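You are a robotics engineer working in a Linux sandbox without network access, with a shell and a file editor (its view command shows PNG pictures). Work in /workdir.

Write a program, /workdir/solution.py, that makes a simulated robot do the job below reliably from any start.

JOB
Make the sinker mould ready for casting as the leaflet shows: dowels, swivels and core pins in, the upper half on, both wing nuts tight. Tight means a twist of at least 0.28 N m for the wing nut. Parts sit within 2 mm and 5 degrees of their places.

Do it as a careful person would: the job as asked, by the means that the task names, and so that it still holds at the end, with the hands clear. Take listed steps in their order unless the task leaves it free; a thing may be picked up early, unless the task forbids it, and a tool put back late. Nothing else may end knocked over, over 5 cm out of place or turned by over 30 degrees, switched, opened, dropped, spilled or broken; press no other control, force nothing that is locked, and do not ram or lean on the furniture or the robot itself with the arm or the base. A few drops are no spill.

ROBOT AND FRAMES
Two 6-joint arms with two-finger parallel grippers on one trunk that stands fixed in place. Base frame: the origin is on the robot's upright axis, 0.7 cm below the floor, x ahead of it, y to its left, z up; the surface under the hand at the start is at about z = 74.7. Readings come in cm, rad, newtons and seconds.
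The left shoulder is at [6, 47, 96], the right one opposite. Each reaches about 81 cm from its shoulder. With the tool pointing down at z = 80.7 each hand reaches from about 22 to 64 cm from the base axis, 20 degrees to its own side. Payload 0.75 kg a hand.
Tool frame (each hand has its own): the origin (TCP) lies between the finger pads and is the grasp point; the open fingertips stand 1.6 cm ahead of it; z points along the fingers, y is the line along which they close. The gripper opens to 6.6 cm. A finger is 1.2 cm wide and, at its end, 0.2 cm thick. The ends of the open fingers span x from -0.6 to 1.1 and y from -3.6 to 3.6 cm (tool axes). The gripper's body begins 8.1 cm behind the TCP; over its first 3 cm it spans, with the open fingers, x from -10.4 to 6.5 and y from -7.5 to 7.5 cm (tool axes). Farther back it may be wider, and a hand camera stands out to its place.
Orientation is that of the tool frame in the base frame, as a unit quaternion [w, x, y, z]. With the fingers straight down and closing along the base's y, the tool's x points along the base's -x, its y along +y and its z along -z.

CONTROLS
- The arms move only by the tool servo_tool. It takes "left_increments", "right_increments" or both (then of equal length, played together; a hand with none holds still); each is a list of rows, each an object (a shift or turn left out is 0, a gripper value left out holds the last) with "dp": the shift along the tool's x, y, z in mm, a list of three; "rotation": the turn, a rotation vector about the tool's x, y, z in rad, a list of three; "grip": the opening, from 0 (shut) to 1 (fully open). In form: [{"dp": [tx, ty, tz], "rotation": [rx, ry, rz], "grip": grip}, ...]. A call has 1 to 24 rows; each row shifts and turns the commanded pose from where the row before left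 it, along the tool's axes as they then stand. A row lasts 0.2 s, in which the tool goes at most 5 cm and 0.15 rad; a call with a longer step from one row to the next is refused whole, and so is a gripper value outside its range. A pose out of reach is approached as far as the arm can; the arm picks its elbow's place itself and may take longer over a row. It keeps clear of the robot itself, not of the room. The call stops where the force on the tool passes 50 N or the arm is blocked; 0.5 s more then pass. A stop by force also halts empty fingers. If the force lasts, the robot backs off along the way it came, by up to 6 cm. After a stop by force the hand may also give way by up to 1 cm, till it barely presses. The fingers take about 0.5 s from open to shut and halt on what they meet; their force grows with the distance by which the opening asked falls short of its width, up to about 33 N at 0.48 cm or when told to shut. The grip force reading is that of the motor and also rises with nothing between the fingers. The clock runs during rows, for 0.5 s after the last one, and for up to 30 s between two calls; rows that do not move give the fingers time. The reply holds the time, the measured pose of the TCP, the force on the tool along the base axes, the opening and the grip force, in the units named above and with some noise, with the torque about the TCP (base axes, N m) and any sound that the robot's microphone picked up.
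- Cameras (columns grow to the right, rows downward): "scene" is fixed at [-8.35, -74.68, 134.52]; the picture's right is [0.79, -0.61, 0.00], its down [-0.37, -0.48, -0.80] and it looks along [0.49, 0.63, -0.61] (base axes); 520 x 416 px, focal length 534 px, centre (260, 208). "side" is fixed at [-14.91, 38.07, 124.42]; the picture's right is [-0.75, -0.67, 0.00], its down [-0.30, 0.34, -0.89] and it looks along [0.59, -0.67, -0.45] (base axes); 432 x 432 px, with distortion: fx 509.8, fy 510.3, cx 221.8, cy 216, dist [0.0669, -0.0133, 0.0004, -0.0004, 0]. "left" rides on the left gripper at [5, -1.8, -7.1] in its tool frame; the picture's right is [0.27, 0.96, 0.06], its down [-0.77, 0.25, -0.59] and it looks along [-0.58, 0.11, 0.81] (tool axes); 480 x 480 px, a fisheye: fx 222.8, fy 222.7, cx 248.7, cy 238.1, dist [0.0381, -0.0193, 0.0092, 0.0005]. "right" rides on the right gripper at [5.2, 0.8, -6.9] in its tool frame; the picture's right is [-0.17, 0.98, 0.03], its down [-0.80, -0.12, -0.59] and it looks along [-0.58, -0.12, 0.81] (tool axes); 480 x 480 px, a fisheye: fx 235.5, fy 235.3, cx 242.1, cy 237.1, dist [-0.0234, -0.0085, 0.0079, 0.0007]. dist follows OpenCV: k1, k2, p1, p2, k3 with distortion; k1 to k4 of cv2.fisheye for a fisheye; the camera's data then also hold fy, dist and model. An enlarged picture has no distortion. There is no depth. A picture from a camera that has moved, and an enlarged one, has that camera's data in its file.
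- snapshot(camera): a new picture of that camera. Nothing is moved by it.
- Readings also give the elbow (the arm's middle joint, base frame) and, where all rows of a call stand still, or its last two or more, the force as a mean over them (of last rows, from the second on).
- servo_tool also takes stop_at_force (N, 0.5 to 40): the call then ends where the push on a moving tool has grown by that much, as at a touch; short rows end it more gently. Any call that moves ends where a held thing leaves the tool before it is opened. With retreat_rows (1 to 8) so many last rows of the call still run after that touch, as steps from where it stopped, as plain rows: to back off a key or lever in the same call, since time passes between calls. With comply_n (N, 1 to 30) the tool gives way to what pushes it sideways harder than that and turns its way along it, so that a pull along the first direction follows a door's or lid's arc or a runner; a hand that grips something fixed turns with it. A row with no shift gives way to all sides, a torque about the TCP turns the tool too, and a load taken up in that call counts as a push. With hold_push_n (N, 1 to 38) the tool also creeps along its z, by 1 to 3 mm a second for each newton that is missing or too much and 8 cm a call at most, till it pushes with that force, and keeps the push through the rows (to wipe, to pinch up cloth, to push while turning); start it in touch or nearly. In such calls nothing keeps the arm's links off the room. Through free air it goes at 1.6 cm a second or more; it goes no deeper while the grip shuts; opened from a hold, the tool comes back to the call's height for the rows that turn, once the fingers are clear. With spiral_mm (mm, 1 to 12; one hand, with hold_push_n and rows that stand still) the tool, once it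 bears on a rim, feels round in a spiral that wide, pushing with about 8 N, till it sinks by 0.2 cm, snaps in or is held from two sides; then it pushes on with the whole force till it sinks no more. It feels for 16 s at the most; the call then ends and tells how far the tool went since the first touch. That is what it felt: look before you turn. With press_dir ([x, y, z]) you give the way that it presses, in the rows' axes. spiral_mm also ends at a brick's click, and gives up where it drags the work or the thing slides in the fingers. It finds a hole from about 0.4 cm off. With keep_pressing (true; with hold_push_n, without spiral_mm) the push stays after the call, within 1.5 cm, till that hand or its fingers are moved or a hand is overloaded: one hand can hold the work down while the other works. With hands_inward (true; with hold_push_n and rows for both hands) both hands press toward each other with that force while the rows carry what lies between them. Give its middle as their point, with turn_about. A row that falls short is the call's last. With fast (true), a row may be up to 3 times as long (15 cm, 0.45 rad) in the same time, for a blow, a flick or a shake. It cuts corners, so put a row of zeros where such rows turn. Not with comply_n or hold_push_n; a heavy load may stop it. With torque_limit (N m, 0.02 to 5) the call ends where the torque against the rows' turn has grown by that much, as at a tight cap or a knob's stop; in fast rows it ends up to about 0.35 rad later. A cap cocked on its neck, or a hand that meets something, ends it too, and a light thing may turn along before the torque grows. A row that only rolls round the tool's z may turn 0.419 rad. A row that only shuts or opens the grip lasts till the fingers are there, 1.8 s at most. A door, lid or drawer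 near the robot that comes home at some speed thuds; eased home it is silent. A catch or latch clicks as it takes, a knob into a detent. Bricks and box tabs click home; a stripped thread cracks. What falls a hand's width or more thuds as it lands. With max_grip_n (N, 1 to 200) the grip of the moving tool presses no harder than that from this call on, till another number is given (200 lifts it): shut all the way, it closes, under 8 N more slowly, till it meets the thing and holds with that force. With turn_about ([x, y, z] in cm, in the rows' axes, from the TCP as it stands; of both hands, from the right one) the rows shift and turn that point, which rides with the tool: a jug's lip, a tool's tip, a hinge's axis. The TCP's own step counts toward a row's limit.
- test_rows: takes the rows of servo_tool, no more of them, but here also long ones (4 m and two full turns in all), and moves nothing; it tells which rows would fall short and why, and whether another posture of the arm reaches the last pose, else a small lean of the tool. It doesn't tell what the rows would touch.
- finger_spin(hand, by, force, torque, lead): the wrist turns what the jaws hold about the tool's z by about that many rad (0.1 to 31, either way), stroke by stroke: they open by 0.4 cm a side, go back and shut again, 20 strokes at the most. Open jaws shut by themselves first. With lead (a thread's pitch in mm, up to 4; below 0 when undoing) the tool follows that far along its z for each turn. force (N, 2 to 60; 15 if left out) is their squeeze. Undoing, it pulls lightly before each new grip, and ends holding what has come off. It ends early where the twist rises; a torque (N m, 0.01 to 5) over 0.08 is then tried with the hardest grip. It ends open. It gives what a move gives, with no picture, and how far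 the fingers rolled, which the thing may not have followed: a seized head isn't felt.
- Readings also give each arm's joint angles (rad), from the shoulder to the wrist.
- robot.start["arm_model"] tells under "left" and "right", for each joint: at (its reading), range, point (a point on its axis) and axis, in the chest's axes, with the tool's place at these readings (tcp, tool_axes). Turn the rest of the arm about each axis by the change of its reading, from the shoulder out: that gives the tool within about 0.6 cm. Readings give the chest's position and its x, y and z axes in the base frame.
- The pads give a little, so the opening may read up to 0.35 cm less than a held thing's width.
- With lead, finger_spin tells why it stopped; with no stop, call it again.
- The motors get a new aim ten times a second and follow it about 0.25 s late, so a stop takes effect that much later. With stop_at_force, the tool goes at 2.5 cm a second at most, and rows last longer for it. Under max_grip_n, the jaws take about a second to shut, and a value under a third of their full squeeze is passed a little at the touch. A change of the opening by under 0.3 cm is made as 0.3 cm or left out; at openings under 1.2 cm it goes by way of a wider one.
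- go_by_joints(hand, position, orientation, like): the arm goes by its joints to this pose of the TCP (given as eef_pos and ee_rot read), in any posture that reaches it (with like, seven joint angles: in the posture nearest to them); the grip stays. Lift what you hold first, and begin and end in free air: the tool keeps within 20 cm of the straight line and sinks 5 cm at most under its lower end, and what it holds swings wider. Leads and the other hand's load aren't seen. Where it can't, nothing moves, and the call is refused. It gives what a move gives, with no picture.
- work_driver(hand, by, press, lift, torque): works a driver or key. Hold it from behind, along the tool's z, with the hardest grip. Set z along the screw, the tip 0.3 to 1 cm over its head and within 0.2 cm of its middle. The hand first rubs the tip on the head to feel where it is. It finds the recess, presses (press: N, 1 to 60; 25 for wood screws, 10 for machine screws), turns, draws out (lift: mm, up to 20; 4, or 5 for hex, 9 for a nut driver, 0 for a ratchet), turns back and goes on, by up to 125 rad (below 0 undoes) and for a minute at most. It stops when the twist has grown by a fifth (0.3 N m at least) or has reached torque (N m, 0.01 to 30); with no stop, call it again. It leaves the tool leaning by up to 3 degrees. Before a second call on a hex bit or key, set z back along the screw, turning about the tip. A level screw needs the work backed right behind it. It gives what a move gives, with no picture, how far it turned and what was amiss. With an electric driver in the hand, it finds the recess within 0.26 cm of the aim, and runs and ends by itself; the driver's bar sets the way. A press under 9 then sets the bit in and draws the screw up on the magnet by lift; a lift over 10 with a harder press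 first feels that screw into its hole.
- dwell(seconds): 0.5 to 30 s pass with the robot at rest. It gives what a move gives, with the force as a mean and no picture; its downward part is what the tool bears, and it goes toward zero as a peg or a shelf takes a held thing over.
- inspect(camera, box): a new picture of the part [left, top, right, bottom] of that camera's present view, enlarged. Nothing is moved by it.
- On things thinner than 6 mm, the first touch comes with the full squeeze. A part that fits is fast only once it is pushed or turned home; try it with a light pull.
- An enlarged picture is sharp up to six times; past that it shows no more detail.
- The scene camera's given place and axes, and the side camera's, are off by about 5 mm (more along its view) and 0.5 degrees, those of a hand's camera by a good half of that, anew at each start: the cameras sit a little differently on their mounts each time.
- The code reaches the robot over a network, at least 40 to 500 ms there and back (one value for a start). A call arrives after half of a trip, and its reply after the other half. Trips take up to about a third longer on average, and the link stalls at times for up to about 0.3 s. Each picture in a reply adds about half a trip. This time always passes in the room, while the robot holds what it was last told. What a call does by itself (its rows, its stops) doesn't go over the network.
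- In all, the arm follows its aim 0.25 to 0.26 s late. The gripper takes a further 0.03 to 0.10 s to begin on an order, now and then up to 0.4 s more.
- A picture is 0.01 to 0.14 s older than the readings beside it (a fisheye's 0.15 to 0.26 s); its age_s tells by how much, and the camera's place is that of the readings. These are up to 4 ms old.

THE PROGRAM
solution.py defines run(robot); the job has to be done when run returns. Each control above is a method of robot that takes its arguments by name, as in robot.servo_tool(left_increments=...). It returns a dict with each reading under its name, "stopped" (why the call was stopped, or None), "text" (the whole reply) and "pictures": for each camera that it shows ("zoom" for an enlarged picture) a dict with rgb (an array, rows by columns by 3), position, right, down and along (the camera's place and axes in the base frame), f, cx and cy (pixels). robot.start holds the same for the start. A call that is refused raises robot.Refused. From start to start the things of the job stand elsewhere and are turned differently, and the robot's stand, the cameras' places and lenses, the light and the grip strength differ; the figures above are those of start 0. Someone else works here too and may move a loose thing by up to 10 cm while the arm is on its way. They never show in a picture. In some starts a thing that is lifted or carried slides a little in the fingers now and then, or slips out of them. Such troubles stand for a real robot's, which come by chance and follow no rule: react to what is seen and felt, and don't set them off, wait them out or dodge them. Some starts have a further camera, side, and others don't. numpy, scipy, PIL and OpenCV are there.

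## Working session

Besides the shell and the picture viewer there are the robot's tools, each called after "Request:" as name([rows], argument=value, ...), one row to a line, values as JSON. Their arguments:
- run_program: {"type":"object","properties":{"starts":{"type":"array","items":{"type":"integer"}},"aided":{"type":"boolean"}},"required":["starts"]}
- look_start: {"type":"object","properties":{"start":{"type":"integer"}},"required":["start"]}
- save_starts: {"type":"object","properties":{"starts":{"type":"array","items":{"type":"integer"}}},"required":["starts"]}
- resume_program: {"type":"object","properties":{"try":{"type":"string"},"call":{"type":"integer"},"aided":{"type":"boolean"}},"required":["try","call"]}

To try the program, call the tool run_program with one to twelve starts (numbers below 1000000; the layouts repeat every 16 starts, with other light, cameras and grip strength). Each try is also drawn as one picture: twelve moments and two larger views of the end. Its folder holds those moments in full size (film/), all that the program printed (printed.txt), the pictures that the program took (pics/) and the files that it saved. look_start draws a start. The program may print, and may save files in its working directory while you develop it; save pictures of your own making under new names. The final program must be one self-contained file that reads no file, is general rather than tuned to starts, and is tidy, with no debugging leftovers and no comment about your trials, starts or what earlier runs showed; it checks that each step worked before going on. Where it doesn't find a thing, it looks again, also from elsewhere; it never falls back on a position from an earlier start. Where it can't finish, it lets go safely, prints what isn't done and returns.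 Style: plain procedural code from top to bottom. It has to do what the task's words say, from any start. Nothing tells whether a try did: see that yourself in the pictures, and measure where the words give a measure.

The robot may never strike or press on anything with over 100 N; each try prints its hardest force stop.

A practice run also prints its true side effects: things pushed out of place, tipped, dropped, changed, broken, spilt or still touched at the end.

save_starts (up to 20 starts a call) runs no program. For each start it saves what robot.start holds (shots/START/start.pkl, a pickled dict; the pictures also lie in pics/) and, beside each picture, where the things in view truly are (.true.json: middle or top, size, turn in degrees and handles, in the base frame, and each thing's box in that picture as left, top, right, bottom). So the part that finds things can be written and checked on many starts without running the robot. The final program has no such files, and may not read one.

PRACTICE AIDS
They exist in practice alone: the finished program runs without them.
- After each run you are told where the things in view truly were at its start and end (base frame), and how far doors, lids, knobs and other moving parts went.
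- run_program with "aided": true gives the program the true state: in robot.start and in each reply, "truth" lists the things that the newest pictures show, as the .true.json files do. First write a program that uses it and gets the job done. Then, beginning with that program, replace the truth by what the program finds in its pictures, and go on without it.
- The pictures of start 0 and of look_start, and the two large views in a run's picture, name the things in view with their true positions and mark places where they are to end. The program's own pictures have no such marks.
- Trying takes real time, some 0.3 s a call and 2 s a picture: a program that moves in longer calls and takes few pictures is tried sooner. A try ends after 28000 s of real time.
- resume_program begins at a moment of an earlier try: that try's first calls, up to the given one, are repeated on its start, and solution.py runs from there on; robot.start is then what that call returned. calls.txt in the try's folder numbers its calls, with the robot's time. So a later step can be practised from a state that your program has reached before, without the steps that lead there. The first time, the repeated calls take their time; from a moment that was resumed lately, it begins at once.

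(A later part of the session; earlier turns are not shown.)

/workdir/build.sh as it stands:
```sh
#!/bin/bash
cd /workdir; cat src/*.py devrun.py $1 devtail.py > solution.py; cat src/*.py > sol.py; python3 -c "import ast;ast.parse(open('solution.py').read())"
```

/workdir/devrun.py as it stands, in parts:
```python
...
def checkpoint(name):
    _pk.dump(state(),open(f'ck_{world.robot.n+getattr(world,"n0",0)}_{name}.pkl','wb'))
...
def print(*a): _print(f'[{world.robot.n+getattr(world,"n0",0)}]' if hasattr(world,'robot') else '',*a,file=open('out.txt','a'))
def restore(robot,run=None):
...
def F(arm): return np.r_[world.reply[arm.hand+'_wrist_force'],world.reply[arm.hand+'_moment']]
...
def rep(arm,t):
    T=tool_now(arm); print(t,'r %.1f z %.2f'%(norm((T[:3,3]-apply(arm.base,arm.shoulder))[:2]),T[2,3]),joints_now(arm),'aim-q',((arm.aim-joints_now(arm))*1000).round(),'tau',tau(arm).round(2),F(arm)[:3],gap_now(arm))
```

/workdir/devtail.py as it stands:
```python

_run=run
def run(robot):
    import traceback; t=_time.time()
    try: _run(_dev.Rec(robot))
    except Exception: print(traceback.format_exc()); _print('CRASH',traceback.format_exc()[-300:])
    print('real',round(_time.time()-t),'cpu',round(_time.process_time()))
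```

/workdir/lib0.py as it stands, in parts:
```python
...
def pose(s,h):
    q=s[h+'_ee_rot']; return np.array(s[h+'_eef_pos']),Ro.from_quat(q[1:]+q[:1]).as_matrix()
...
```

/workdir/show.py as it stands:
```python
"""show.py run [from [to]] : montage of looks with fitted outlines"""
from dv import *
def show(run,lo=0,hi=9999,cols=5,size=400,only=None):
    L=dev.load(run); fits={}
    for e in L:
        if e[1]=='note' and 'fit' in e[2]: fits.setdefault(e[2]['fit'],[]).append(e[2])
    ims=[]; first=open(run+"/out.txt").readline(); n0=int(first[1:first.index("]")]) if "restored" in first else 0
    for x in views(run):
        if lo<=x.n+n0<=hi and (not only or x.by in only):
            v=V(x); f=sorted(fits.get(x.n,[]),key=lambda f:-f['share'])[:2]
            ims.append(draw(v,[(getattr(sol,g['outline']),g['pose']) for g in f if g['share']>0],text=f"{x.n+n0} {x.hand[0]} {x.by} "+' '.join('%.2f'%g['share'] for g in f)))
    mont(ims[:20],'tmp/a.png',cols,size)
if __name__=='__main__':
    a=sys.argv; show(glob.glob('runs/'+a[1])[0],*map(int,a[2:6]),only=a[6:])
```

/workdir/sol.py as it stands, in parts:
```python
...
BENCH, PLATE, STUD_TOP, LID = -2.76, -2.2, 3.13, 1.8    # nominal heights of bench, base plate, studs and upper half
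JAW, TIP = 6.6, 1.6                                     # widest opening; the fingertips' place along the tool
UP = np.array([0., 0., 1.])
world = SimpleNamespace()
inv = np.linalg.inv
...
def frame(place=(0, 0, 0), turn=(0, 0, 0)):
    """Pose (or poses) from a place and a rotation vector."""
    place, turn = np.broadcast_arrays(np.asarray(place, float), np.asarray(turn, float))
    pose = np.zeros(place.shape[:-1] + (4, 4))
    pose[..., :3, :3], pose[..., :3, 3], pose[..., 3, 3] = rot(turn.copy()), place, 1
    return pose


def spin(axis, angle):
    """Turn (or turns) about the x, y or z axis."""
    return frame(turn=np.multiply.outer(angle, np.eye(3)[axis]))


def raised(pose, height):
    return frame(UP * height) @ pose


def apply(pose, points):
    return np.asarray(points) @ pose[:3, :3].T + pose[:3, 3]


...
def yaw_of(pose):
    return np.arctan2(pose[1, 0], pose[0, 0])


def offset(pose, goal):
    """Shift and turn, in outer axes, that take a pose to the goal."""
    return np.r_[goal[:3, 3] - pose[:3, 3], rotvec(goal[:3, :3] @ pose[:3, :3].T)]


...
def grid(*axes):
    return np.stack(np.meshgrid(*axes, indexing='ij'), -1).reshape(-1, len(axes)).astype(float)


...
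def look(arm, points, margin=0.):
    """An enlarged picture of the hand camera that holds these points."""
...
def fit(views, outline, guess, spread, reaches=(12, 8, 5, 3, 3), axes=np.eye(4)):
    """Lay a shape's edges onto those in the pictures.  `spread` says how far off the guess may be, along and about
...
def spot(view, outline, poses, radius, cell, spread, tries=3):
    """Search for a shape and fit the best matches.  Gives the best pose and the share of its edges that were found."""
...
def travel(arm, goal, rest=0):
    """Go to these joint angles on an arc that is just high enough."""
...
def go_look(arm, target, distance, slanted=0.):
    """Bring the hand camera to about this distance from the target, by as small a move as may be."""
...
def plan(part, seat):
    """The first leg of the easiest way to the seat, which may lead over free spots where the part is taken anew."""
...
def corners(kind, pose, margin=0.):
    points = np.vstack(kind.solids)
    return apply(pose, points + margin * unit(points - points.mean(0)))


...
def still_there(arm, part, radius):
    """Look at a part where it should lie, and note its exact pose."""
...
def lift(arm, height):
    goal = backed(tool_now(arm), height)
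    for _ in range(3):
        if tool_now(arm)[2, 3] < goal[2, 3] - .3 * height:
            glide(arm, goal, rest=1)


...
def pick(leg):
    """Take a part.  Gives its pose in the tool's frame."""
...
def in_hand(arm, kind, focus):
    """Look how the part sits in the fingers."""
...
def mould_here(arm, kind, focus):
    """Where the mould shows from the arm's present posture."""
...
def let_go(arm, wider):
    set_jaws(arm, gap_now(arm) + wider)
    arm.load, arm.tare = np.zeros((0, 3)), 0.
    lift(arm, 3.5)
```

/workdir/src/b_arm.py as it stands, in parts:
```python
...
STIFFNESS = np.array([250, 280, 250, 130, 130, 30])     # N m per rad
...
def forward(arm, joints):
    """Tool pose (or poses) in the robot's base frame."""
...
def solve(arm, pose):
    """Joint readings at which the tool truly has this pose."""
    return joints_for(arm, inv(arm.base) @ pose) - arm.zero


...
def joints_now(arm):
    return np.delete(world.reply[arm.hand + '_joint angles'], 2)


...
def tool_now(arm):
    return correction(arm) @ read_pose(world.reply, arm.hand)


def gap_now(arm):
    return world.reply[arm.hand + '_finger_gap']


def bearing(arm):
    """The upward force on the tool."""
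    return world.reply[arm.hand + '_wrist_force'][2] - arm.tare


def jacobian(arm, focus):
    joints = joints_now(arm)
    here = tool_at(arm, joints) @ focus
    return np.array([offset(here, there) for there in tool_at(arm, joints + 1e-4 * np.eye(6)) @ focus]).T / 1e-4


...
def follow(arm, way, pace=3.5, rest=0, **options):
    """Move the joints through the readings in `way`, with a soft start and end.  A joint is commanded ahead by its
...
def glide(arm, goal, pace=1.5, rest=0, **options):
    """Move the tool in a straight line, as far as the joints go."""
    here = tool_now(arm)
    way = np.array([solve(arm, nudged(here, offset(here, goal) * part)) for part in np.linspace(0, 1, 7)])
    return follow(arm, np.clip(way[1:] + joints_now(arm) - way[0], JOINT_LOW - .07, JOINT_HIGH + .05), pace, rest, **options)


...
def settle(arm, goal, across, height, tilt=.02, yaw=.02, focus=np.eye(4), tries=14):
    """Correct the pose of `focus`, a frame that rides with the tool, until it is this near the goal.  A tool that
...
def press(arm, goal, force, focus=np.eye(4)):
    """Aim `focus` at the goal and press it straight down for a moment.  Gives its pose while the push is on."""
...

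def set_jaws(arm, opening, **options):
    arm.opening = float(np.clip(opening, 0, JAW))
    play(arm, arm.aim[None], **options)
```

View /workdir/tmp/a.png

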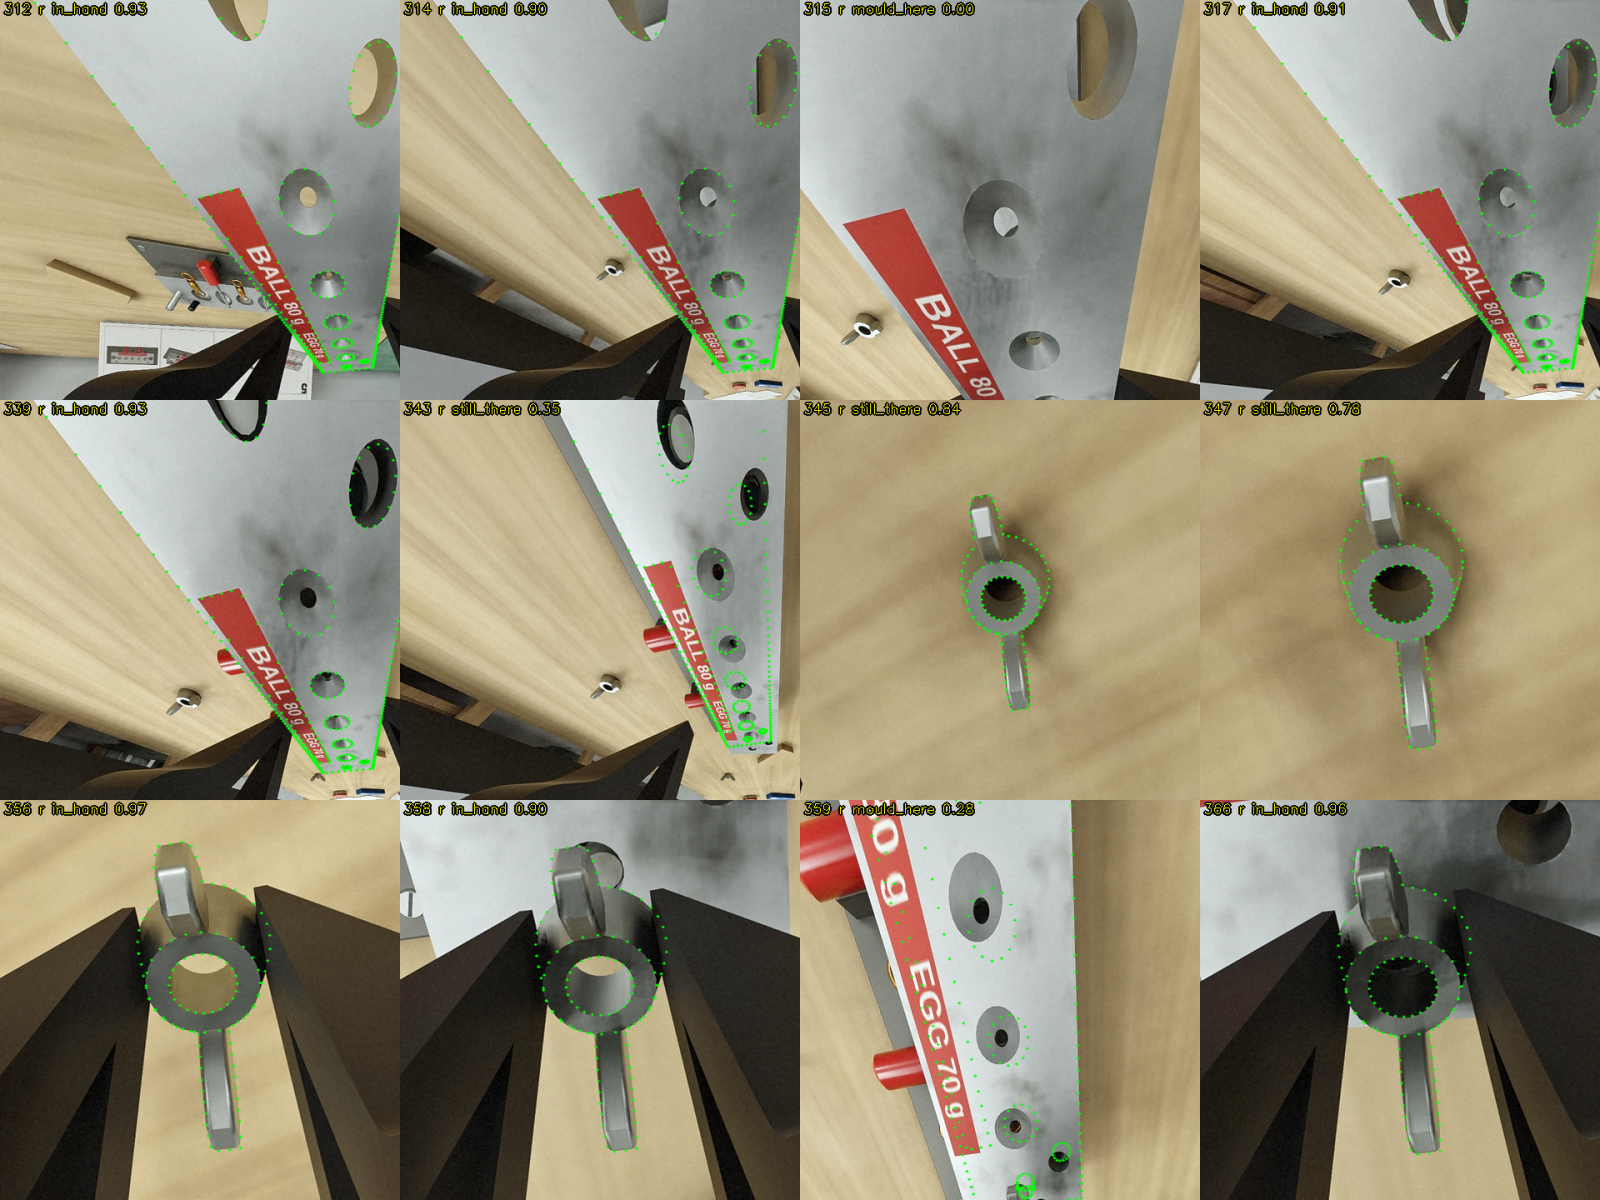

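```bash
cd /workdir && cat > x5.py <<'E'
def poke(arm,point):
    tip=frame([-.1,0,TIP]); d=point-apply(arm.base,arm.shoulder); az=np.arctan2(d[1],d[0])
    for t in np.radians(np.arange(6,45,4)):
        aim=frame(point)@spin(2,az)@spin(1,np.pi-t); tp=frame([.8,0,TIP]) if aim[2,0]<0 else tip; q=solve(arm,aim@inv(tp))
        if q[2]>.9 and q[1]<1.1: break
    print('poke',np.degrees(t),q,tp[0,3]); return aim,tp
def see_lid(arm,P):
    v=look(arm,corners(world.lid,P,.5)); r=max([fit([v],lid_outline,raised(P,z),[.1,.1,1,.05,.05,.01]) for z in (0,-.5,-1,.5)],key=lambda r:r[1]); print('lid',offset(np.eye(4),r[0]),r[1]); return r[0]
def run(robot):
    restore(robot); arm=world.arms[1]
    go_look(arm,np.array([0,0,2]),22,.6); P=see_lid(arm,frame([0,0,1.45]))
    for x in (-7.3,7.3):
        travel(arm,solve(arm,frame(np.array([x,1.9,0])*world.size+UP*17)@spin(2,2.3)@spin(1,np.pi-.5)@frame(-arm.mount[:3,3])),1); look(arm,grid([x-2,x+2],[-.6,2.9],[3.4])*world.size)
    for x in (0,-5,5):
        aim,tip=poke(arm,apply(P,np.array([x,1.6,LID])*world.size))
        arm.opening=0; travel(arm,solve(arm,raised(aim,1.5)@inv(tip))); settle(arm,raised(aim,.5),.15,.3,focus=tip,yaw=.1); glide(arm,raised(aim,-.2)@inv(tip),.4); print(offset(aim,tool_now(arm)@tip),F(arm))
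        for f in (8,15,22,29,36):
            now=press(arm,raised(aim,-.2),f,tip); aim[2,3]=now[2,3]
        lift(arm,3); arm.opening=JAW; go_look(arm,np.array([0,0,2]),22,.6); P=see_lid(arm,P)
        if P[2,3]<.1: break
    checkpoint('lid')
E
./build.sh x5.py
```

```text
(no output)
```

Request:
resume_program(try="024_start0", call=343)

```text
start 0: the program ran to its end; ended at 576 s after 57 calls; force stops 0; side effects: none; picture: runs/025_start0/film.png
truly, at the start (base frame, cm): upper mould half middle [39.0, 8.0, 75.5], turned 17.0 degrees; black dowel pin middle [32.4, -3.9, 76.1], turned -64.0 degrees; black dowel pin middle [45.1, -43.2, 76.1], turned -10.0 degrees; brass swivel middle [32.4, -8.0, 75.1], turned 121.0 degrees; brass swivel middle [39.0, 2.5, 75.1], turned -68.0 degrees; brass swivel middle [44.6, -25.8, 75.1], turned 66.0 degrees; red core pin middle [40.9, -30.7, 75.3], turned -97.0 degrees; red core pin middle [33.3, -47.1, 75.3], turned 170.0 degrees; wing nut middle [33.0, -12.7, 75.6], turned 6.0 degrees; wing nut middle [36.2, -41.1, 75.6], turned 156.0 degrees; dowel block middle [47.8, -33.5, 75.3], turned -137.0 degrees; red hook tin middle [36.9, -66.7, 75.5], turned -58.0 degrees; leaflet middle [68.4, -22.9, 87.9], turned -88.0 degrees
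truly, at the end (base frame, cm): upper mould half middle [45.9, -12.5, 78.1], turned -93.0 degrees; black dowel pin middle [48.0, -5.8, 77.4], turned -77.0 degrees; black dowel pin middle [47.3, -19.5, 77.4], turned 12.0 degrees; brass swivel middle [44.1, -12.4, 77.3], turned 87.0 degrees; brass swivel middle [44.5, -7.0, 77.3], turned -91.0 degrees; brass swivel middle [43.6, -17.9, 77.3], turned 86.0 degrees; red core pin middle [44.4, -9.7, 77.3], turned -94.0 degrees; red core pin middle [44.1, -15.2, 77.3], turned -92.0 degrees; wing nut middle [33.0, -12.7, 75.6], turned 6.0 degrees; wing nut middle [36.2, -41.1, 75.6], turned 156.0 degrees; dowel block middle [47.8, -33.5, 75.3], turned -137.0 degrees; silver thumb nut middle [42.3, 46.3, 75.6], turned -74.0 degrees; leaflet middle [68.4, -22.9, 87.9], turned -88.0 degrees; silver thumb nut middle [48.7, 45.4, 75.6], turned -74.0 degrees; washer rest middle [51.9, 60.5, 75.3], turned -93.0 degrees; boat reel frame middle [49.8, 77.9, 79.3], turned -93.0 degrees
```

```bash
cd /workdir && grep -v settle runs/025_start0/out.txt | cut -c1-170; python3 show.py 025_start0 300 500 3 400
```

```text
[343] restored /workdir/runs/024_start0/ck_343_lid.pkl 0.02
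[345] lid [-0.031  0.021  1.402  0.098 -0.002  0.001] 1.0
[350] poke 6.000000000000001 [ 0.696  0.757  1.218 -0.005  1.073 -0.01 ] 0.8
[354] [ 0.051  0.033  0.08  -0.001 -0.002  0.008] [-3.5  -2.5  14.4  -0.21  0.21 -0.01]
[355]    press 8 [0.054 0.004 0.276] 3.307 [-1.5, -2.1, 21.1]
[357]    press 15 [ 0.045 -0.016  0.19 ] 3.297 [0.7, -0.8, 20.4]
[359]    press 22 [ 0.057 -0.015  0.2  ] 3.297 [-0.7, -1.5, 27.3]
[361]    press 29 [ 0.056 -0.     0.189] 3.286 [0.4, -1.2, 35.1]
[363]    press 36 [ 0.066 -0.014  0.211] 3.297 [3.7, 1.0, 34.2]
[367] lid [-0.057  0.002  1.425  0.117 -0.005 -0.001] 0.9896907216494846
[367] poke 6.000000000000001 [ 0.757  0.886  0.97  -0.005  1.193 -0.009] 0.8
[370] [ 0.035 -0.083  0.017  0.001 -0.001 -0.005] [-3.5  -3.5  11.2  -0.23  0.18 -0.02]
[371]    press 8 [-0.002 -0.049  0.215] 3.269 [-1.5, -0.6, 14.5]
[373]    press 15 [ 0.006 -0.053  0.208] 3.277 [1.7, 0.7, 18.2]
[375]    press 22 [ 0.035 -0.042  0.2  ] 3.277 [2.4, 3.3, 23.7]
[377]    press 29 [ 0.038 -0.034  0.19 ] 3.267 [1.1, 1.1, 29.9]
[379]    press 36 [ 0.049 -0.023  0.2  ] 3.267 [0.4, -0.4, 34.1]
[383] lid [ 0.015  0.079  1.41   0.123 -0.002  0.   ] 1.0
[383] poke 6.000000000000001 [ 0.628  0.655  1.409 -0.005  0.985 -0.01 ] 0.8
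[387] [-0.011  0.099  0.071  0.007  0.003 -0.005] [-2.4  -2.    5.3  -0.08  0.09  0.01]
[388]    press 8 [-0.09   0.153  0.252] 3.335 [0.2, -0.8, 12.8]
[390]    press 15 [-0.09   0.169  0.202] 3.337 [-2.4, -1.3, 19.8]
[392]    press 22 [-0.09   0.178  0.188] 3.326 [-0.7, 0.0, 25.5]
[394]    press 29 [-0.153  0.304  0.209] 3.335 [2.2, 0.8, 28.3]
[396]    press 36 [ 0.433 -0.261 -1.343] 1.791 [4.7, 2.4, 29.4]
[400] lid [-0.025 -0.044  0.016  0.015  0.006 -0.003] 0.9093959731543624
[400] real 81 cpu 1
```

View /workdir/tmp/a.png

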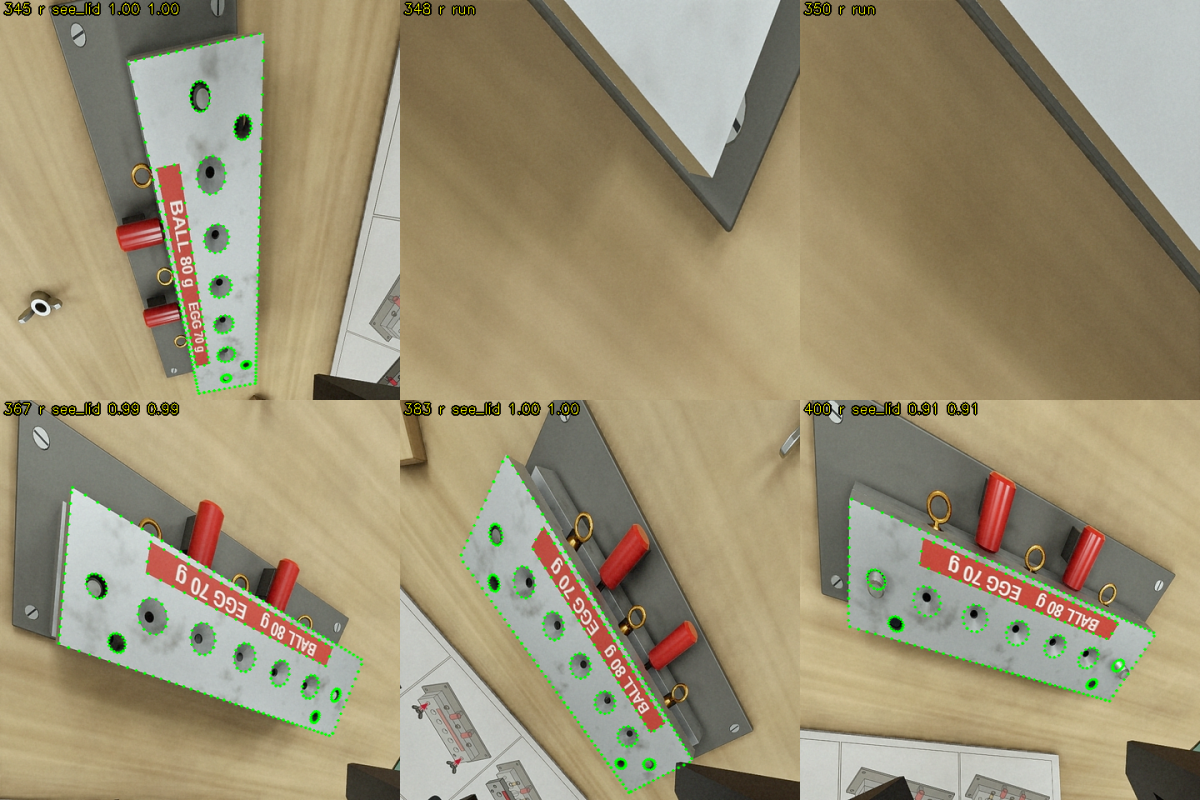

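```bash
cd /workdir && python3 - <<'E'
s=open('src/b_arm.py').read()
s=s.replace('''def set_jaws(''','''def rub(arm, goals, force, focus, pace, **options):
    """Take `focus` through these poses while it presses down."""
    way = joints_now(arm) + solve(arm, goals @ inv(focus)) - solve(arm, tool_now(arm))
    return follow(arm, way - jacobian(arm, focus)[2] / 100 * force / STIFFNESS, pace, **options)


def set_jaws(''')
open('src/b_arm.py','w').write(s)
E
cat > x5.py <<'E'
def prelude(p,seat,h):
    l=plan(p,seat); arm=l.arm; k=p.kind; print('PLAN',k.name,arm.hand,round(l.cost,2),l.final,l.width,np.degrees(np.arccos(-l.end[2,2])).round())
    focus=in_hand(arm,k,pick(l)); goal=raised(l.end@inv(l.hold),-k.drop)
    travel(arm,solve(arm,raised(goal,h)@inv(focus)),1)
    focus=in_hand(arm,k,focus); M=mould_here(arm,k,focus); return arm,focus,M@goal,M
def run(robot):
    restore(robot)
    p=[p for p in world.parts if p.kind is world.lid][0]; seat=np.eye(4)
    arm,focus,goal,M=prelude(p,seat,6); arm.tare+=bearing(arm); top=STUD_TOP*world.size; world.dev=focus,goal; checkpoint('over')
    glide(arm,raised(goal,top+.7)@inv(focus)); focus=in_hand(arm,p.kind,focus); rep(arm,'low')
    settle(arm,raised(goal,top+.3),.06,.15,.008,.005,focus)
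    for trial in range(6):
        n=0
        for i in range(14):
            z=(tool_now(arm)@focus)[2,3]
            if z<1: break
            glide(arm,raised(goal,z-.6)@inv(focus),.4); e=offset(goal,tool_now(arm)@focus); print('down',round(z-.6,2),e,F(arm))
            if e[2]>z-.25 and bearing(arm)>3.5:
                d=apply(spin(2,n*np.pi/2),[.3,0,0]); n+=1
                rub(arm,frame(np.outer([1,-1,1,-1,0],d))@raised(goal,e[2]),4,focus,.12); e=offset(goal,tool_now(arm)@focus); print('  rub',d,e,F(arm))
        if trial<5: glide(arm,raised(goal,2.4)@inv(focus),rest=1); focus=in_hand(arm,p.kind,focus)
    for z in (.4,0,-.3): glide(arm,raised(goal,z)@inv(focus),.4); e=offset(goal,tool_now(arm)@focus); print('down',round(z,2),e,F(arm))
    let_go(arm,1.5); p.pose=M; set_jaws(arm,JAW); still_there(arm,p,.5); p.pose=seat; checkpoint('lid')
    p=max([p for p in world.parts if p.kind is world.nut],key=lambda p:p.pose[0,3])
    arm,focus,goal,M=prelude(p,world.nut.seats[1],2.5)
    glide(arm,raised(goal,.6)@inv(focus)); settle(arm,raised(goal,.3),.06,.15,.015,.1,focus); focus=in_hand(arm,p.kind,focus); world.dev=focus,goal; checkpoint('nut')
E
./build.sh x5.py
```

```text
(no output)
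```

Request:
resume_program(try="020_start0", call=289)

```text
start 0: the program ran to its end; ended at 590 s after 103 calls; force stops 1, the hardest at 50 N; side effects: mould nut is still touched; picture: runs/026_start0/film.png
truly, at the start (base frame, cm): upper mould half middle [39.0, 8.0, 75.5], turned 17.0 degrees; black dowel pin middle [32.4, -3.9, 76.1], turned -64.0 degrees; black dowel pin middle [45.1, -43.2, 76.1], turned -10.0 degrees; brass swivel middle [32.4, -8.0, 75.1], turned 121.0 degrees; brass swivel middle [39.0, 2.5, 75.1], turned -68.0 degrees; brass swivel middle [44.6, -25.8, 75.1], turned 66.0 degrees; red core pin middle [40.9, -30.7, 75.3], turned -97.0 degrees; red core pin middle [33.3, -47.1, 75.3], turned 170.0 degrees; wing nut middle [33.0, -12.7, 75.6], turned 6.0 degrees; wing nut middle [36.2, -41.1, 75.6], turned 156.0 degrees; dowel block middle [47.8, -33.5, 75.3], turned -137.0 degrees; red hook tin middle [36.9, -66.7, 75.5], turned -58.0 degrees; leaflet middle [68.4, -22.9, 87.9], turned -88.0 degrees
truly, at the end (base frame, cm): upper mould half middle [42.7, -14.3, 78.7], turned -106.0 degrees; black dowel pin middle [48.0, -5.8, 77.4], turned -77.0 degrees; black dowel pin middle [47.3, -19.4, 77.4], turned 13.0 degrees; brass swivel middle [44.1, -12.4, 77.3], turned 87.0 degrees; brass swivel middle [44.3, -6.9, 77.3], turned -93.0 degrees; brass swivel middle [43.9, -17.8, 77.3], turned 87.0 degrees; red core pin middle [44.4, -9.7, 77.3], turned -92.0 degrees; red core pin middle [44.2, -15.2, 77.3], turned -93.0 degrees; wing nut middle [33.0, -12.7, 75.6], turned 6.0 degrees; wing nut middle [45.5, -20.5, 81.5], turned 86.0 degrees; dowel block middle [47.8, -33.5, 75.3], turned -137.0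 degrees; leaflet middle [68.4, -22.9, 87.9], turned -88.0 degrees; silver thumb nut middle [42.3, 46.3, 75.6], turned -74.0 degrees; silver thumb nut middle [48.7, 45.4, 75.6], turned -74.0 degrees; washer rest middle [51.9, 60.5, 75.3], turned -93.0 degrees; boat reel frame middle [49.8, 77.9, 79.3], turned -93.0 degrees
```

```bash
cd /workdir && grep -v settle runs/026_start0/out.txt | cut -c1-150
```

```text
[289] restored /workdir/runs/020_start0/ck_289_cor.pkl 0.02
[289] PLAN upper half right 1.33 True 5.259716400290809 24.0
[292]  seen upper half [ 0.142 -0.065 -0.13   0.004  0.002  0.001] 0.95
[294]  seen upper half [ 0.032  0.005 -0.125 -0.    -0.001 -0.   ] 0.94
[298]  gripped 5.24 5.26 [ 0.053  0.035 -0.003] [ 0.087 -0.104 -0.22  -0.009 -0.008 -0.006]
[299]   heave 0.2169387684775046 [-0.    -0.044 -0.01   0.005 -0.003  0.005]
[300]   heave 0.1103392716989191 [ 0.003 -0.052 -0.001  0.007  0.001  0.005]
[301]   heave 0.16516110923979 [ 0.004 -0.054  0.004  0.006 -0.003  0.003]
[302]   heave 1.07115444044733 [ 0.004 -0.039  0.003  0.006 -0.003  0.002]
[303]   heave 2.198600253432218 [ 0.004 -0.03  -0.    -0.005 -0.004  0.01 ]
[305]  held [-0.204  0.029 -0.218 -0.006 -0.019 -0.006] 0.93 5.24 -1.8572101147047668
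[307]  held [ 0.014 -0.058 -0.013 -0.006  0.005  0.004] 0.91 5.24 -0.15721011470476665
[308]  mould [0. 0. 0. 0. 0. 0.] 0.0
[310]  held [ 0.013  0.039  0.042  0.004 -0.002 -0.004] 0.91 5.24 1.4
[310] low r 52.9 z 5.55 [ 0.808  1.049  0.679 -0.253  1.731  2.426] aim-q [ -5.  17.  18. -20.  -3.   8.] tau [ 0.12  1.47  0.53  0.2  -0.29 -0.  ] [ 
[317] down 2.74 [ 0.145 -0.071  2.225 -0.008 -0.007 -0.   ] [-3.6  -4.5  -3.6  -0.02  0.05  0.01]
[318] down 1.63 [ 0.009  0.048  1.706 -0.     0.002  0.004] [ 0.5   0.3  -3.1  -0.07  0.06 -0.05]
[319] down 1.11 [ 0.009  0.039  1.495  0.006  0.002 -0.   ] [-1.7  -0.9   7.5   0.01 -0.13  0.08]
[321]   rub [0.3 0.  0. ] [ 0.091 -0.039  0.975 -0.005 -0.007  0.   ] [ 4.3   5.   -1.8   0.08 -0.04  0.09]
[323]  held [ 0.018 -0.036 -0.048  0.002  0.08   0.006] 0.91 5.24 -1.9000000000000004
[324] down 1.34 [ 0.067  0.292  2.214  0.017  0.008 -0.021] [-5.5  -6.7   0.3   0.22  0.02 -0.11]
[326]   rub [0.3 0.  0. ] [ 0.086  0.203  2.175  0.006  0.    -0.013] [ 0.1   0.   -1.6  -0.08 -0.07  0.  ]
[327] down 1.57 [ 0.06   0.214  2.315  0.006  0.003 -0.016] [-1.6  -3.2  -2.5  -0.25  0.11 -0.25]
[328] down 1.71 [ 0.065  0.192  2.164  0.012  0.002 -0.009] [-6.5  -9.2   3.9   0.16 -0.06 -0.22]
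[330]   rub [0.  0.3 0. ] [ 0.091 -0.131  0.914  0.005  0.002  0.006] [ 1.5  -1.9  -3.6   0.07 -0.13 -0.07]
[332]  held [ 0.008  0.052 -0.053  0.009  0.044  0.002] 0.88 5.24 0.3999999999999999
[333] down 2.04 [ 0.431 -1.169  2.179 -0.04  -0.044  0.067] [ 8.9   5.5   1.7   0.26 -0.44  0.94]
[334] down 1.58 [ 0.427 -1.085  2.149 -0.037 -0.044  0.056] [ 8.7   7.    8.3  -0.05 -0.42  0.7 ]
[335] STOP None ['right hand out of reach, approached as far as the arm can: row 13 (row 13: joint 2 at its end (1 is at the shoulder); short by 0.4 c
[335]   rub [0.3 0.  0. ] [ 0.249 -0.257  2.054  0.002 -0.01  -0.006] [ 1.2   0.2   7.5  -0.08 -0.04 -0.13]
[336] down 1.45 [ 0.337 -0.708  2.086 -0.018 -0.028  0.048] [11.4  13.   12.6  -0.07 -0.41  0.48]
[337] STOP None ['right hand out of reach, approached as far as the arm can: row 7 (row 7: joint 2 at its end (1 is at the shoulder); short by 0.3 cm 
[337]   rub [0.  0.3 0. ] [ 0.243 -0.341  2.016  0.001 -0.02   0.024] [-2.1   0.6  10.7  -0.16 -0.04 -0.3 ]
[338] STOP None ['right hand out of reach, approached as far as the arm can: row 6 (row 6: joint 2 at its end (1 is at the shoulder); short by 0.4 cm 
[338] down 1.42 [ 0.292 -0.441  1.954  0.002 -0.017  0.031] [ 6.1   4.6  17.5  -0.03 -0.18  0.  ]
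[339] STOP None ['right hand out of reach, approached as far as the arm can: row 3 (row 3: joint 2 at its end (1 is at the shoulder); short by 0.4 cm 
[339]   rub [-0.3  0.   0. ] [ 0.309 -0.434  1.944  0.006 -0.015  0.035] [ 5.    5.5  21.4   0.06 -0.25  0.06]
[340] STOP None ['right hand out of reach, approached as far as the arm can: row 2 (row 2: joint 2 at its end (1 is at the shoulder); short by 0.4 cm 
[340] down 1.34 [ 0.352 -0.42   1.673  0.007 -0.012  0.041] [ 8.5  10.8  25.5  -0.14 -0.21  0.07]
[341] STOP None ['right hand out of reach, approached as far as the arm can: row 2 (row 2: joint 2 at its end (1 is at the shoulder); short by 0.4 cm 
[341] down 1.07 [ 0.4   -0.416  1.423  0.003 -0.011  0.04 ] [ 7.    7.4  25.6  -0.08 -0.23  0.27]
[342] STOP None ['right hand out of reach, approached as far as the arm can: row 2 (row 2: joint 2 at its end (1 is at the shoulder); short by 0.5 cm 
[342] down 0.82 [ 0.843 -0.469  0.112 -0.009 -0.011  0.026] [10.4   9.1  20.6  -0.14 -0.32  0.26]
[343] STOP None ['right hand out of reach, approached as far as the arm can: row 2 (row 2: joint 2 at its end (1 is at the shoulder); short by 0.6 cm 
[344]  held [-0.008 -0.005 -0.004 -0.034  0.004  0.031] 0.22 4.96 26.2
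[345] STOP stopped in row 6 (right hand): the force on the tool passed its limit at 50 N (the readings are from after the stop); the commanded pose is
[346]  held [-0.038  0.007 -0.004 -0.043 -0.023  0.017] 0.21 4.99 5.2
[348]  held [-0.02  -0.007 -0.013 -0.018  0.032 -0.013] 0.14 4.87 0.8999999999999999
[349] STOP None ['right hand out of reach, approached as far as the arm can: row 1 (row 1: joint 2 at its end (1 is at the shoulder); short by 0.4 cm 
[349] down 0.68 [ 3.45  -3.284  1.314 -0.105 -0.102 -0.003] [-4.1  -3.9  -3.7   0.03 -0.04  0.02]
[350] down 0.71 [ 3.655 -3.093  1.399 -0.1   -0.115 -0.004] [-3.1  -2.8  -2.7  -0.05  0.05 -0.02]
[351] down 0.8 [ 3.626 -2.908  1.517 -0.093 -0.115  0.001] [-2.9  -4.   -3.3  -0.07 -0.08  0.03]
[352] down 0.92 [ 3.53  -2.982  1.406 -0.096 -0.11  -0.004] [-0.6  -0.7  -3.1  -0.13  0.06 -0.02]
[353] STOP None ['right hand out of reach, approached as far as the arm can: row 1 (row 1: joint 2 at its end (1 is at the shoulder); short by 0.4 cm 
[353] down 0.81 [ 3.53  -2.982  1.406 -0.096 -0.11  -0.004] [ 0.2  -1.2  -3.6  -0.1   0.04 -0.06]
[354] down 0.81 [ 3.336 -2.908  1.189 -0.09  -0.099 -0.002] [ 1.    0.4  -2.9  -0.11  0.03  0.01]
[355] down 0.59 [ 3.411 -2.997  1.544 -0.091 -0.11  -0.001] [-2.7  -3.8  -2.9  -0.05  0.04  0.  ]
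[356] down 0.94 [ 3.345 -2.91   1.39  -0.085 -0.104 -0.002] [-3.9  -3.9  -3.7   0.03 -0.07  0.04]
[357] STOP None ['right hand out of reach, approached as far as the arm can: row 1 (row 1: joint 2 at its end (1 is at the shoulder); short by 0.4 cm 
[357] down 0.79 [ 3.324 -2.891  1.42  -0.085 -0.104 -0.002] [-3.9  -3.8  -3.9   0.04 -0.06  0.02]
[358] down 0.82 [ 3.47  -3.16   1.257 -0.102 -0.11   0.006] [ 2.2   1.6  -3.7  -0.1   0.03 -0.03]
[359] down 0.66 [ 3.419 -3.092  1.183 -0.094 -0.107 -0.002] [ 2.3   1.6  -4.5  -0.06  0.07 -0.04]
[360] down 0.58 [ 3.404 -2.929  1.442 -0.086 -0.108 -0.003] [ 2.2   2.1  -3.7  -0.12  0.04 -0.05]
[361] down 0.84 [ 3.503 -2.937  1.454 -0.094 -0.107  0.001] [ 0.7   1.   -3.7  -0.11  0.03 -0.03]
[362] down 0.85 [ 3.561 -2.979  1.516 -0.097 -0.11  -0.001] [ 0.3   1.1  -2.5  -0.11  0.07  0.  ]
[363] down 0.4 [ 3.535 -2.934  1.064 -0.093 -0.108  0.001] [ 1.7   2.7  -4.8  -0.1   0.05 -0.01]
[364] down 0 [ 3.414 -2.891  1.39  -0.087 -0.104 -0.005] [-2.9  -3.9  -3.6  -0.09 -0.01  0.  ]
[365] down -0.3 [ 3.358 -2.726  1.278 -0.085 -0.099  0.003] [-2.5  -2.7  -2.6  -0.03  0.02  0.  ]
[371]  seen upper half [0. 0. 0. 0. 0. 0.] 0.0
[371] PLAN wing nut right 0.0 True 1.5497378679428275 0.0
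[373]  seen wing nut [-0.037 -0.047  0.047  0.004 -0.002  0.001] 0.88
[375]  seen wing nut [-0.009  0.014  0.013  0.002 -0.001  0.002] 0.81
[382]  gripped 1.43 1.55 [0.052 0.008 0.027] [-0.05   0.024 -0.047  0.003  0.002  0.002]
[384]  held [-0.019 -0.006 -0.011 -0.019 -0.011  0.   ] 0.93 1.43 -2.1
[386]  held [ 0.032 -0.014  0.013 -0.     0.    -0.002] 0.93 1.43 0.5
[387]  mould [ 0.016 -0.109 -0.017  0.     0.     0.001] 0.35
[392]  held [-0.032 -0.008 -0.001  0.003  0.001  0.004] 0.89 1.43 -0.7
[392] real 166 cpu 5
```

```bash
cd /workdir
rm runs/026_start0/ck_*; cat > x5.py <<'E'
def prelude(p,seat,h):
    l=plan(p,seat); arm=l.arm; k=p.kind; print('PLAN',k.name,arm.hand,round(l.cost,2),l.final,l.width,np.degrees(np.arccos(-l.end[2,2])).round())
    focus=in_hand(arm,k,pick(l)); goal=raised(l.end@inv(l.hold),-k.drop)
    travel(arm,solve(arm,raised(goal,h)@inv(focus)),1)
    focus=in_hand(arm,k,focus); M=mould_here(arm,k,focus); return arm,focus,M@goal,M
def run(robot):
    restore(robot)
    p=max([p for p in world.parts if p.kind is world.nut],key=lambda p:p.pose[0,3])
    arm,focus,goal,M=prelude(p,world.nut.seats[1],2.5)
    glide(arm,raised(goal,.6)@inv(focus)); settle(arm,raised(goal,.3),.06,.15,.015,.1,focus); focus=in_hand(arm,p.kind,focus); world.dev=focus,goal; checkpoint('nut')
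    def show(t): 
        N=tool_now(arm)@focus; print(t,(N[:3,3]-goal[:3,3]),'axis',N[:2,2],'yaw',round(np.degrees(yaw_of(N))),F(arm),joints_now(arm)[5],gap_now(arm))
    glide(arm,raised(goal,-.25)@inv(focus),.4); show('down')
    press(arm,raised(goal,-.25),5,focus); show('pressed')
    for i in range(4):
        z=(tool_now(arm)@focus)[2,3]-goal[2,3]
        rub(arm,raised(goal,z)@spin(2,-np.radians(45*i+np.arange(0,46,9))),3,focus,1); show('turn')
    focus=in_hand(arm,p.kind,focus); show('seen'); world.dev=focus,goal; checkpoint('nut2')
    p.pose=tool_now(arm)@focus; let_go(arm,1); set_jaws(arm,JAW); still_there(arm,p,.5); print(p.pose)
E
./build.sh x5.py
```

```text
(no output)
```

Request:
resume_program(try="025_start0", call=400)

```text
start 0: the program ran to its end; ended at 613 s after 30 calls; force stops 0; side effects: none; picture: runs/027_start0/film.png
truly, at the start (base frame, cm): upper mould half middle [39.0, 8.0, 75.5], turned 17.0 degrees; black dowel pin middle [32.4, -3.9, 76.1], turned -64.0 degrees; black dowel pin middle [45.1, -43.2, 76.1], turned -10.0 degrees; brass swivel middle [32.4, -8.0, 75.1], turned 121.0 degrees; brass swivel middle [39.0, 2.5, 75.1], turned -68.0 degrees; brass swivel middle [44.6, -25.8, 75.1], turned 66.0 degrees; red core pin middle [40.9, -30.7, 75.3], turned -97.0 degrees; red core pin middle [33.3, -47.1, 75.3], turned 170.0 degrees; wing nut middle [33.0, -12.7, 75.6], turned 6.0 degrees; wing nut middle [36.2, -41.1, 75.6], turned 156.0 degrees; dowel block middle [47.8, -33.5, 75.3], turned -137.0 degrees; red hook tin middle [36.9, -66.7, 75.5], turned -58.0 degrees; leaflet middle [68.4, -22.9, 87.9], turned -88.0 degrees
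truly, at the end (base frame, cm): upper mould half middle [45.9, -12.5, 78.1], turned -93.0 degrees; black dowel pin middle [47.3, -19.5, 77.4], turned 12.0 degrees; brass swivel middle [44.1, -12.4, 77.3], turned 87.0 degrees; brass swivel middle [44.5, -7.0, 77.3], turned -91.0 degrees; brass swivel middle [43.6, -17.9, 77.3], turned 86.0 degrees; red core pin middle [44.4, -9.7, 77.3], turned -94.0 degrees; red core pin middle [44.1, -15.2, 77.3], turned -92.0 degrees; wing nut middle [33.0, -12.7, 75.6], turned 6.0 degrees; wing nut middle [45.5, -20.5, 80.6], turned 45.0 degrees; dowel block middle [47.8, -33.5, 75.3], turned -137.0 degrees; leaflet middle [68.4, -22.9, 87.9], turned -88.0 degrees; silver thumb nut middle [42.3, 46.3, 75.6], turned -74.0 degrees; silver thumb nut middle [48.7, 45.4, 75.6], turned -74.0 degrees; washer rest middle [51.9, 60.5, 75.3], turned -93.0 degrees; boat reel frame middle [49.8, 77.9, 79.3], turned -93.0 degrees
```

```bash
cd /workdir && grep -v settle runs/027_start0/out.txt | cut -c1-170;  python3 show.py 027_start0 300 500 4 400
```

```text
[400] restored /workdir/runs/025_start0/ck_400_lid.pkl 0.02
[400] PLAN wing nut right 0.0 True 1.5497378679428275 0.0
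[402]  seen wing nut [-0.051 -0.042  0.085  0.003 -0.002 -0.001] 0.87
[404]  seen wing nut [ 0.037 -0.018  0.004  0.003 -0.001 -0.005] 0.81
[410]  gripped 1.4 1.55 [ 0.025  0.023 -0.046] [-0.01  -0.024  0.016  0.018  0.002  0.004]
[412]  held [-0.012 -0.004  0.027  0.003 -0.01  -0.004] 0.93 1.4 -2.0
[414]  held [ 0.02   0.008  0.003 -0.003  0.002 -0.   ] 0.89 1.4 0.0
[415]  mould [ 0.017 -0.047  0.028 -0.001  0.    -0.001] 0.93
[418]  held [-0.037  0.004  0.004 -0.    -0.002  0.002] 0.86 1.4 0.3
[419] down [ 0.042  0.028 -0.195] axis [-0.002 -0.001] yaw 0 [ 1.1   0.1   1.4  -0.06  0.08  0.02] 2.208 1.4
[420]    press 5 [ 0.054 -0.001 -0.115] 2.602 [3.3, 2.3, 1.9]
[421] pressed [ 0.041  0.007 -0.385] axis [-0.     0.001] yaw 0 [ 1.2   0.2  -0.8   0.    0.03  0.  ] 2.208 1.4
[422] turn [ 0.021  0.004 -0.436] axis [0.    0.004] yaw -45 [ 1.1   0.5  -0.1   0.08 -0.09  0.04] 2.99 1.4
[423] STOP stopped in row 14 (right hand): the arm was blocked; the commanded pose is now the measured one []
[423] turn [ 0.02  -0.035 -0.388] axis [0.013 0.009] yaw 0 [-3.3   0.8   2.8  -0.06 -0.17 -0.81] 2.185 1.67
[424] STOP stopped in row 5 (right hand): the arm was blocked; the commanded pose is now the measured one []
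[424] turn [ 0.043 -0.063 -0.377] axis [0.017 0.014] yaw 0 [ 0.    1.6   4.   -0.11 -0.17 -0.76] 2.173 1.67
[425] STOP stopped in row 5 (right hand): the arm was blocked; the commanded pose is now the measured one []
[425] turn [ 0.139 -0.151 -0.384] axis [0.022 0.025] yaw 1 [ 1.4   2.3   1.4  -0.25 -0.22 -0.69] 2.147 1.77
[426]  held [-0.02  -0.008  0.015  0.014 -0.011 -0.003] 0.16 1.77 1.4
[426] seen [ 0.159 -0.159 -0.399] axis [0.011 0.039] yaw 1 [ 1.4   2.3   1.4  -0.25 -0.22 -0.69] 2.147 1.77
[430]  seen wing nut [-0.251  0.14   0.031  0.002 -0.001 -0.103] 0.43
[430] [[ 1.    -0.025  0.011  8.16 ]
 [ 0.025  0.999  0.039 -0.215]
 [-0.012 -0.039  0.999  2.567]
 [ 0.     0.     0.     1.   ]]
[430] real 35 cpu 4
```

View /workdir/tmp/a.png

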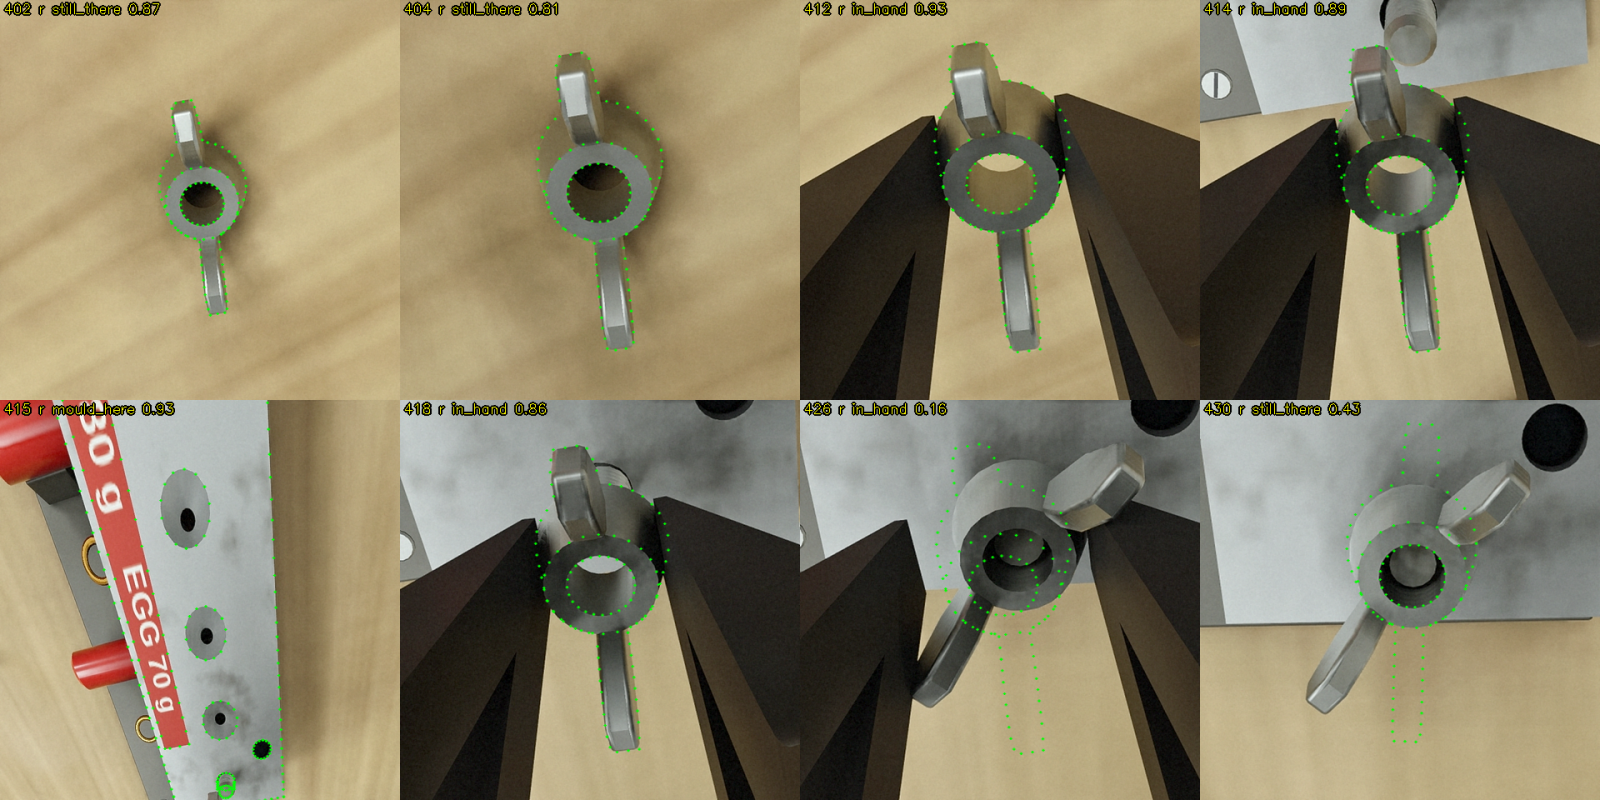

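```bash
cd /workdir
cat > x5.py <<'E'
def see_nut(arm,axis,z):
    v=look(arm,grid([-2.2,2.2],[-2.2,2.2],[-.5,2.3])+[*axis,z])
    P,s=spot(v,nut_outline,frame([*axis,z])@spin(2,np.radians(np.arange(0,180,6))),.4,.08,[.1,.1,.5,.01,.01,.2])
    print('nut',P[:3,3]-[*axis,0],round(np.degrees(yaw_of(P)),1),round(s,2)); return P
def run(robot):
    restore(robot); arm=world.arms[1]; focus,goal=world.dev; axis=goal[:2,3]
    let_go(arm,1); set_jaws(arm,JAW); N=see_nut(arm,axis,2.55)
    tip=frame([.29,0,TIP-.5]); d=goal[:3,3]-apply(arm.base,arm.shoulder); az=np.arctan2(d[1],d[0]); R=spin(2,az)@spin(1,np.pi-.1)
    def at(a,z,r=1.6): return frame(np.c_[axis+r*world.size*np.c_[np.cos(a),np.sin(a)],z+0*a+1.1*world.size+.5])@R@inv(tip)
    for turns in (1.25,2.25,2.25,2.25,2.25):
        a=yaw_of(N)+np.array([np.pi/2]); z=N[2,3]
        arm.opening=0; glide(arm,at(a,z+1.5)[0],rest=3); glide(arm,at(a,z)[0]); settle(arm,at(a,z)[0],.15,.15,.03,.1)
        for i in range(3):
            aa=a[0]-np.linspace(i,i+1,20)*turns/3*2*np.pi; P=at(aa,np.maximum(z+(aa-a[0])/2/np.pi*.125,LID*world.size))
            st=follow(arm,joints_now(arm)+solve(arm,P)-solve(arm,tool_now(arm)),.45,stop_at_force=14); print('crank',offset(P[-1],tool_now(arm))[:3],F(arm),world.reply['time_s'])
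            if st: break
        lift(arm,3); set_jaws(arm,JAW); N=see_nut(arm,axis,max(z-turns*.125,1.7))
        if st: break
    world.dev=N; checkpoint('down')
E
./build.sh x5.py
```

```text
(no output)
```

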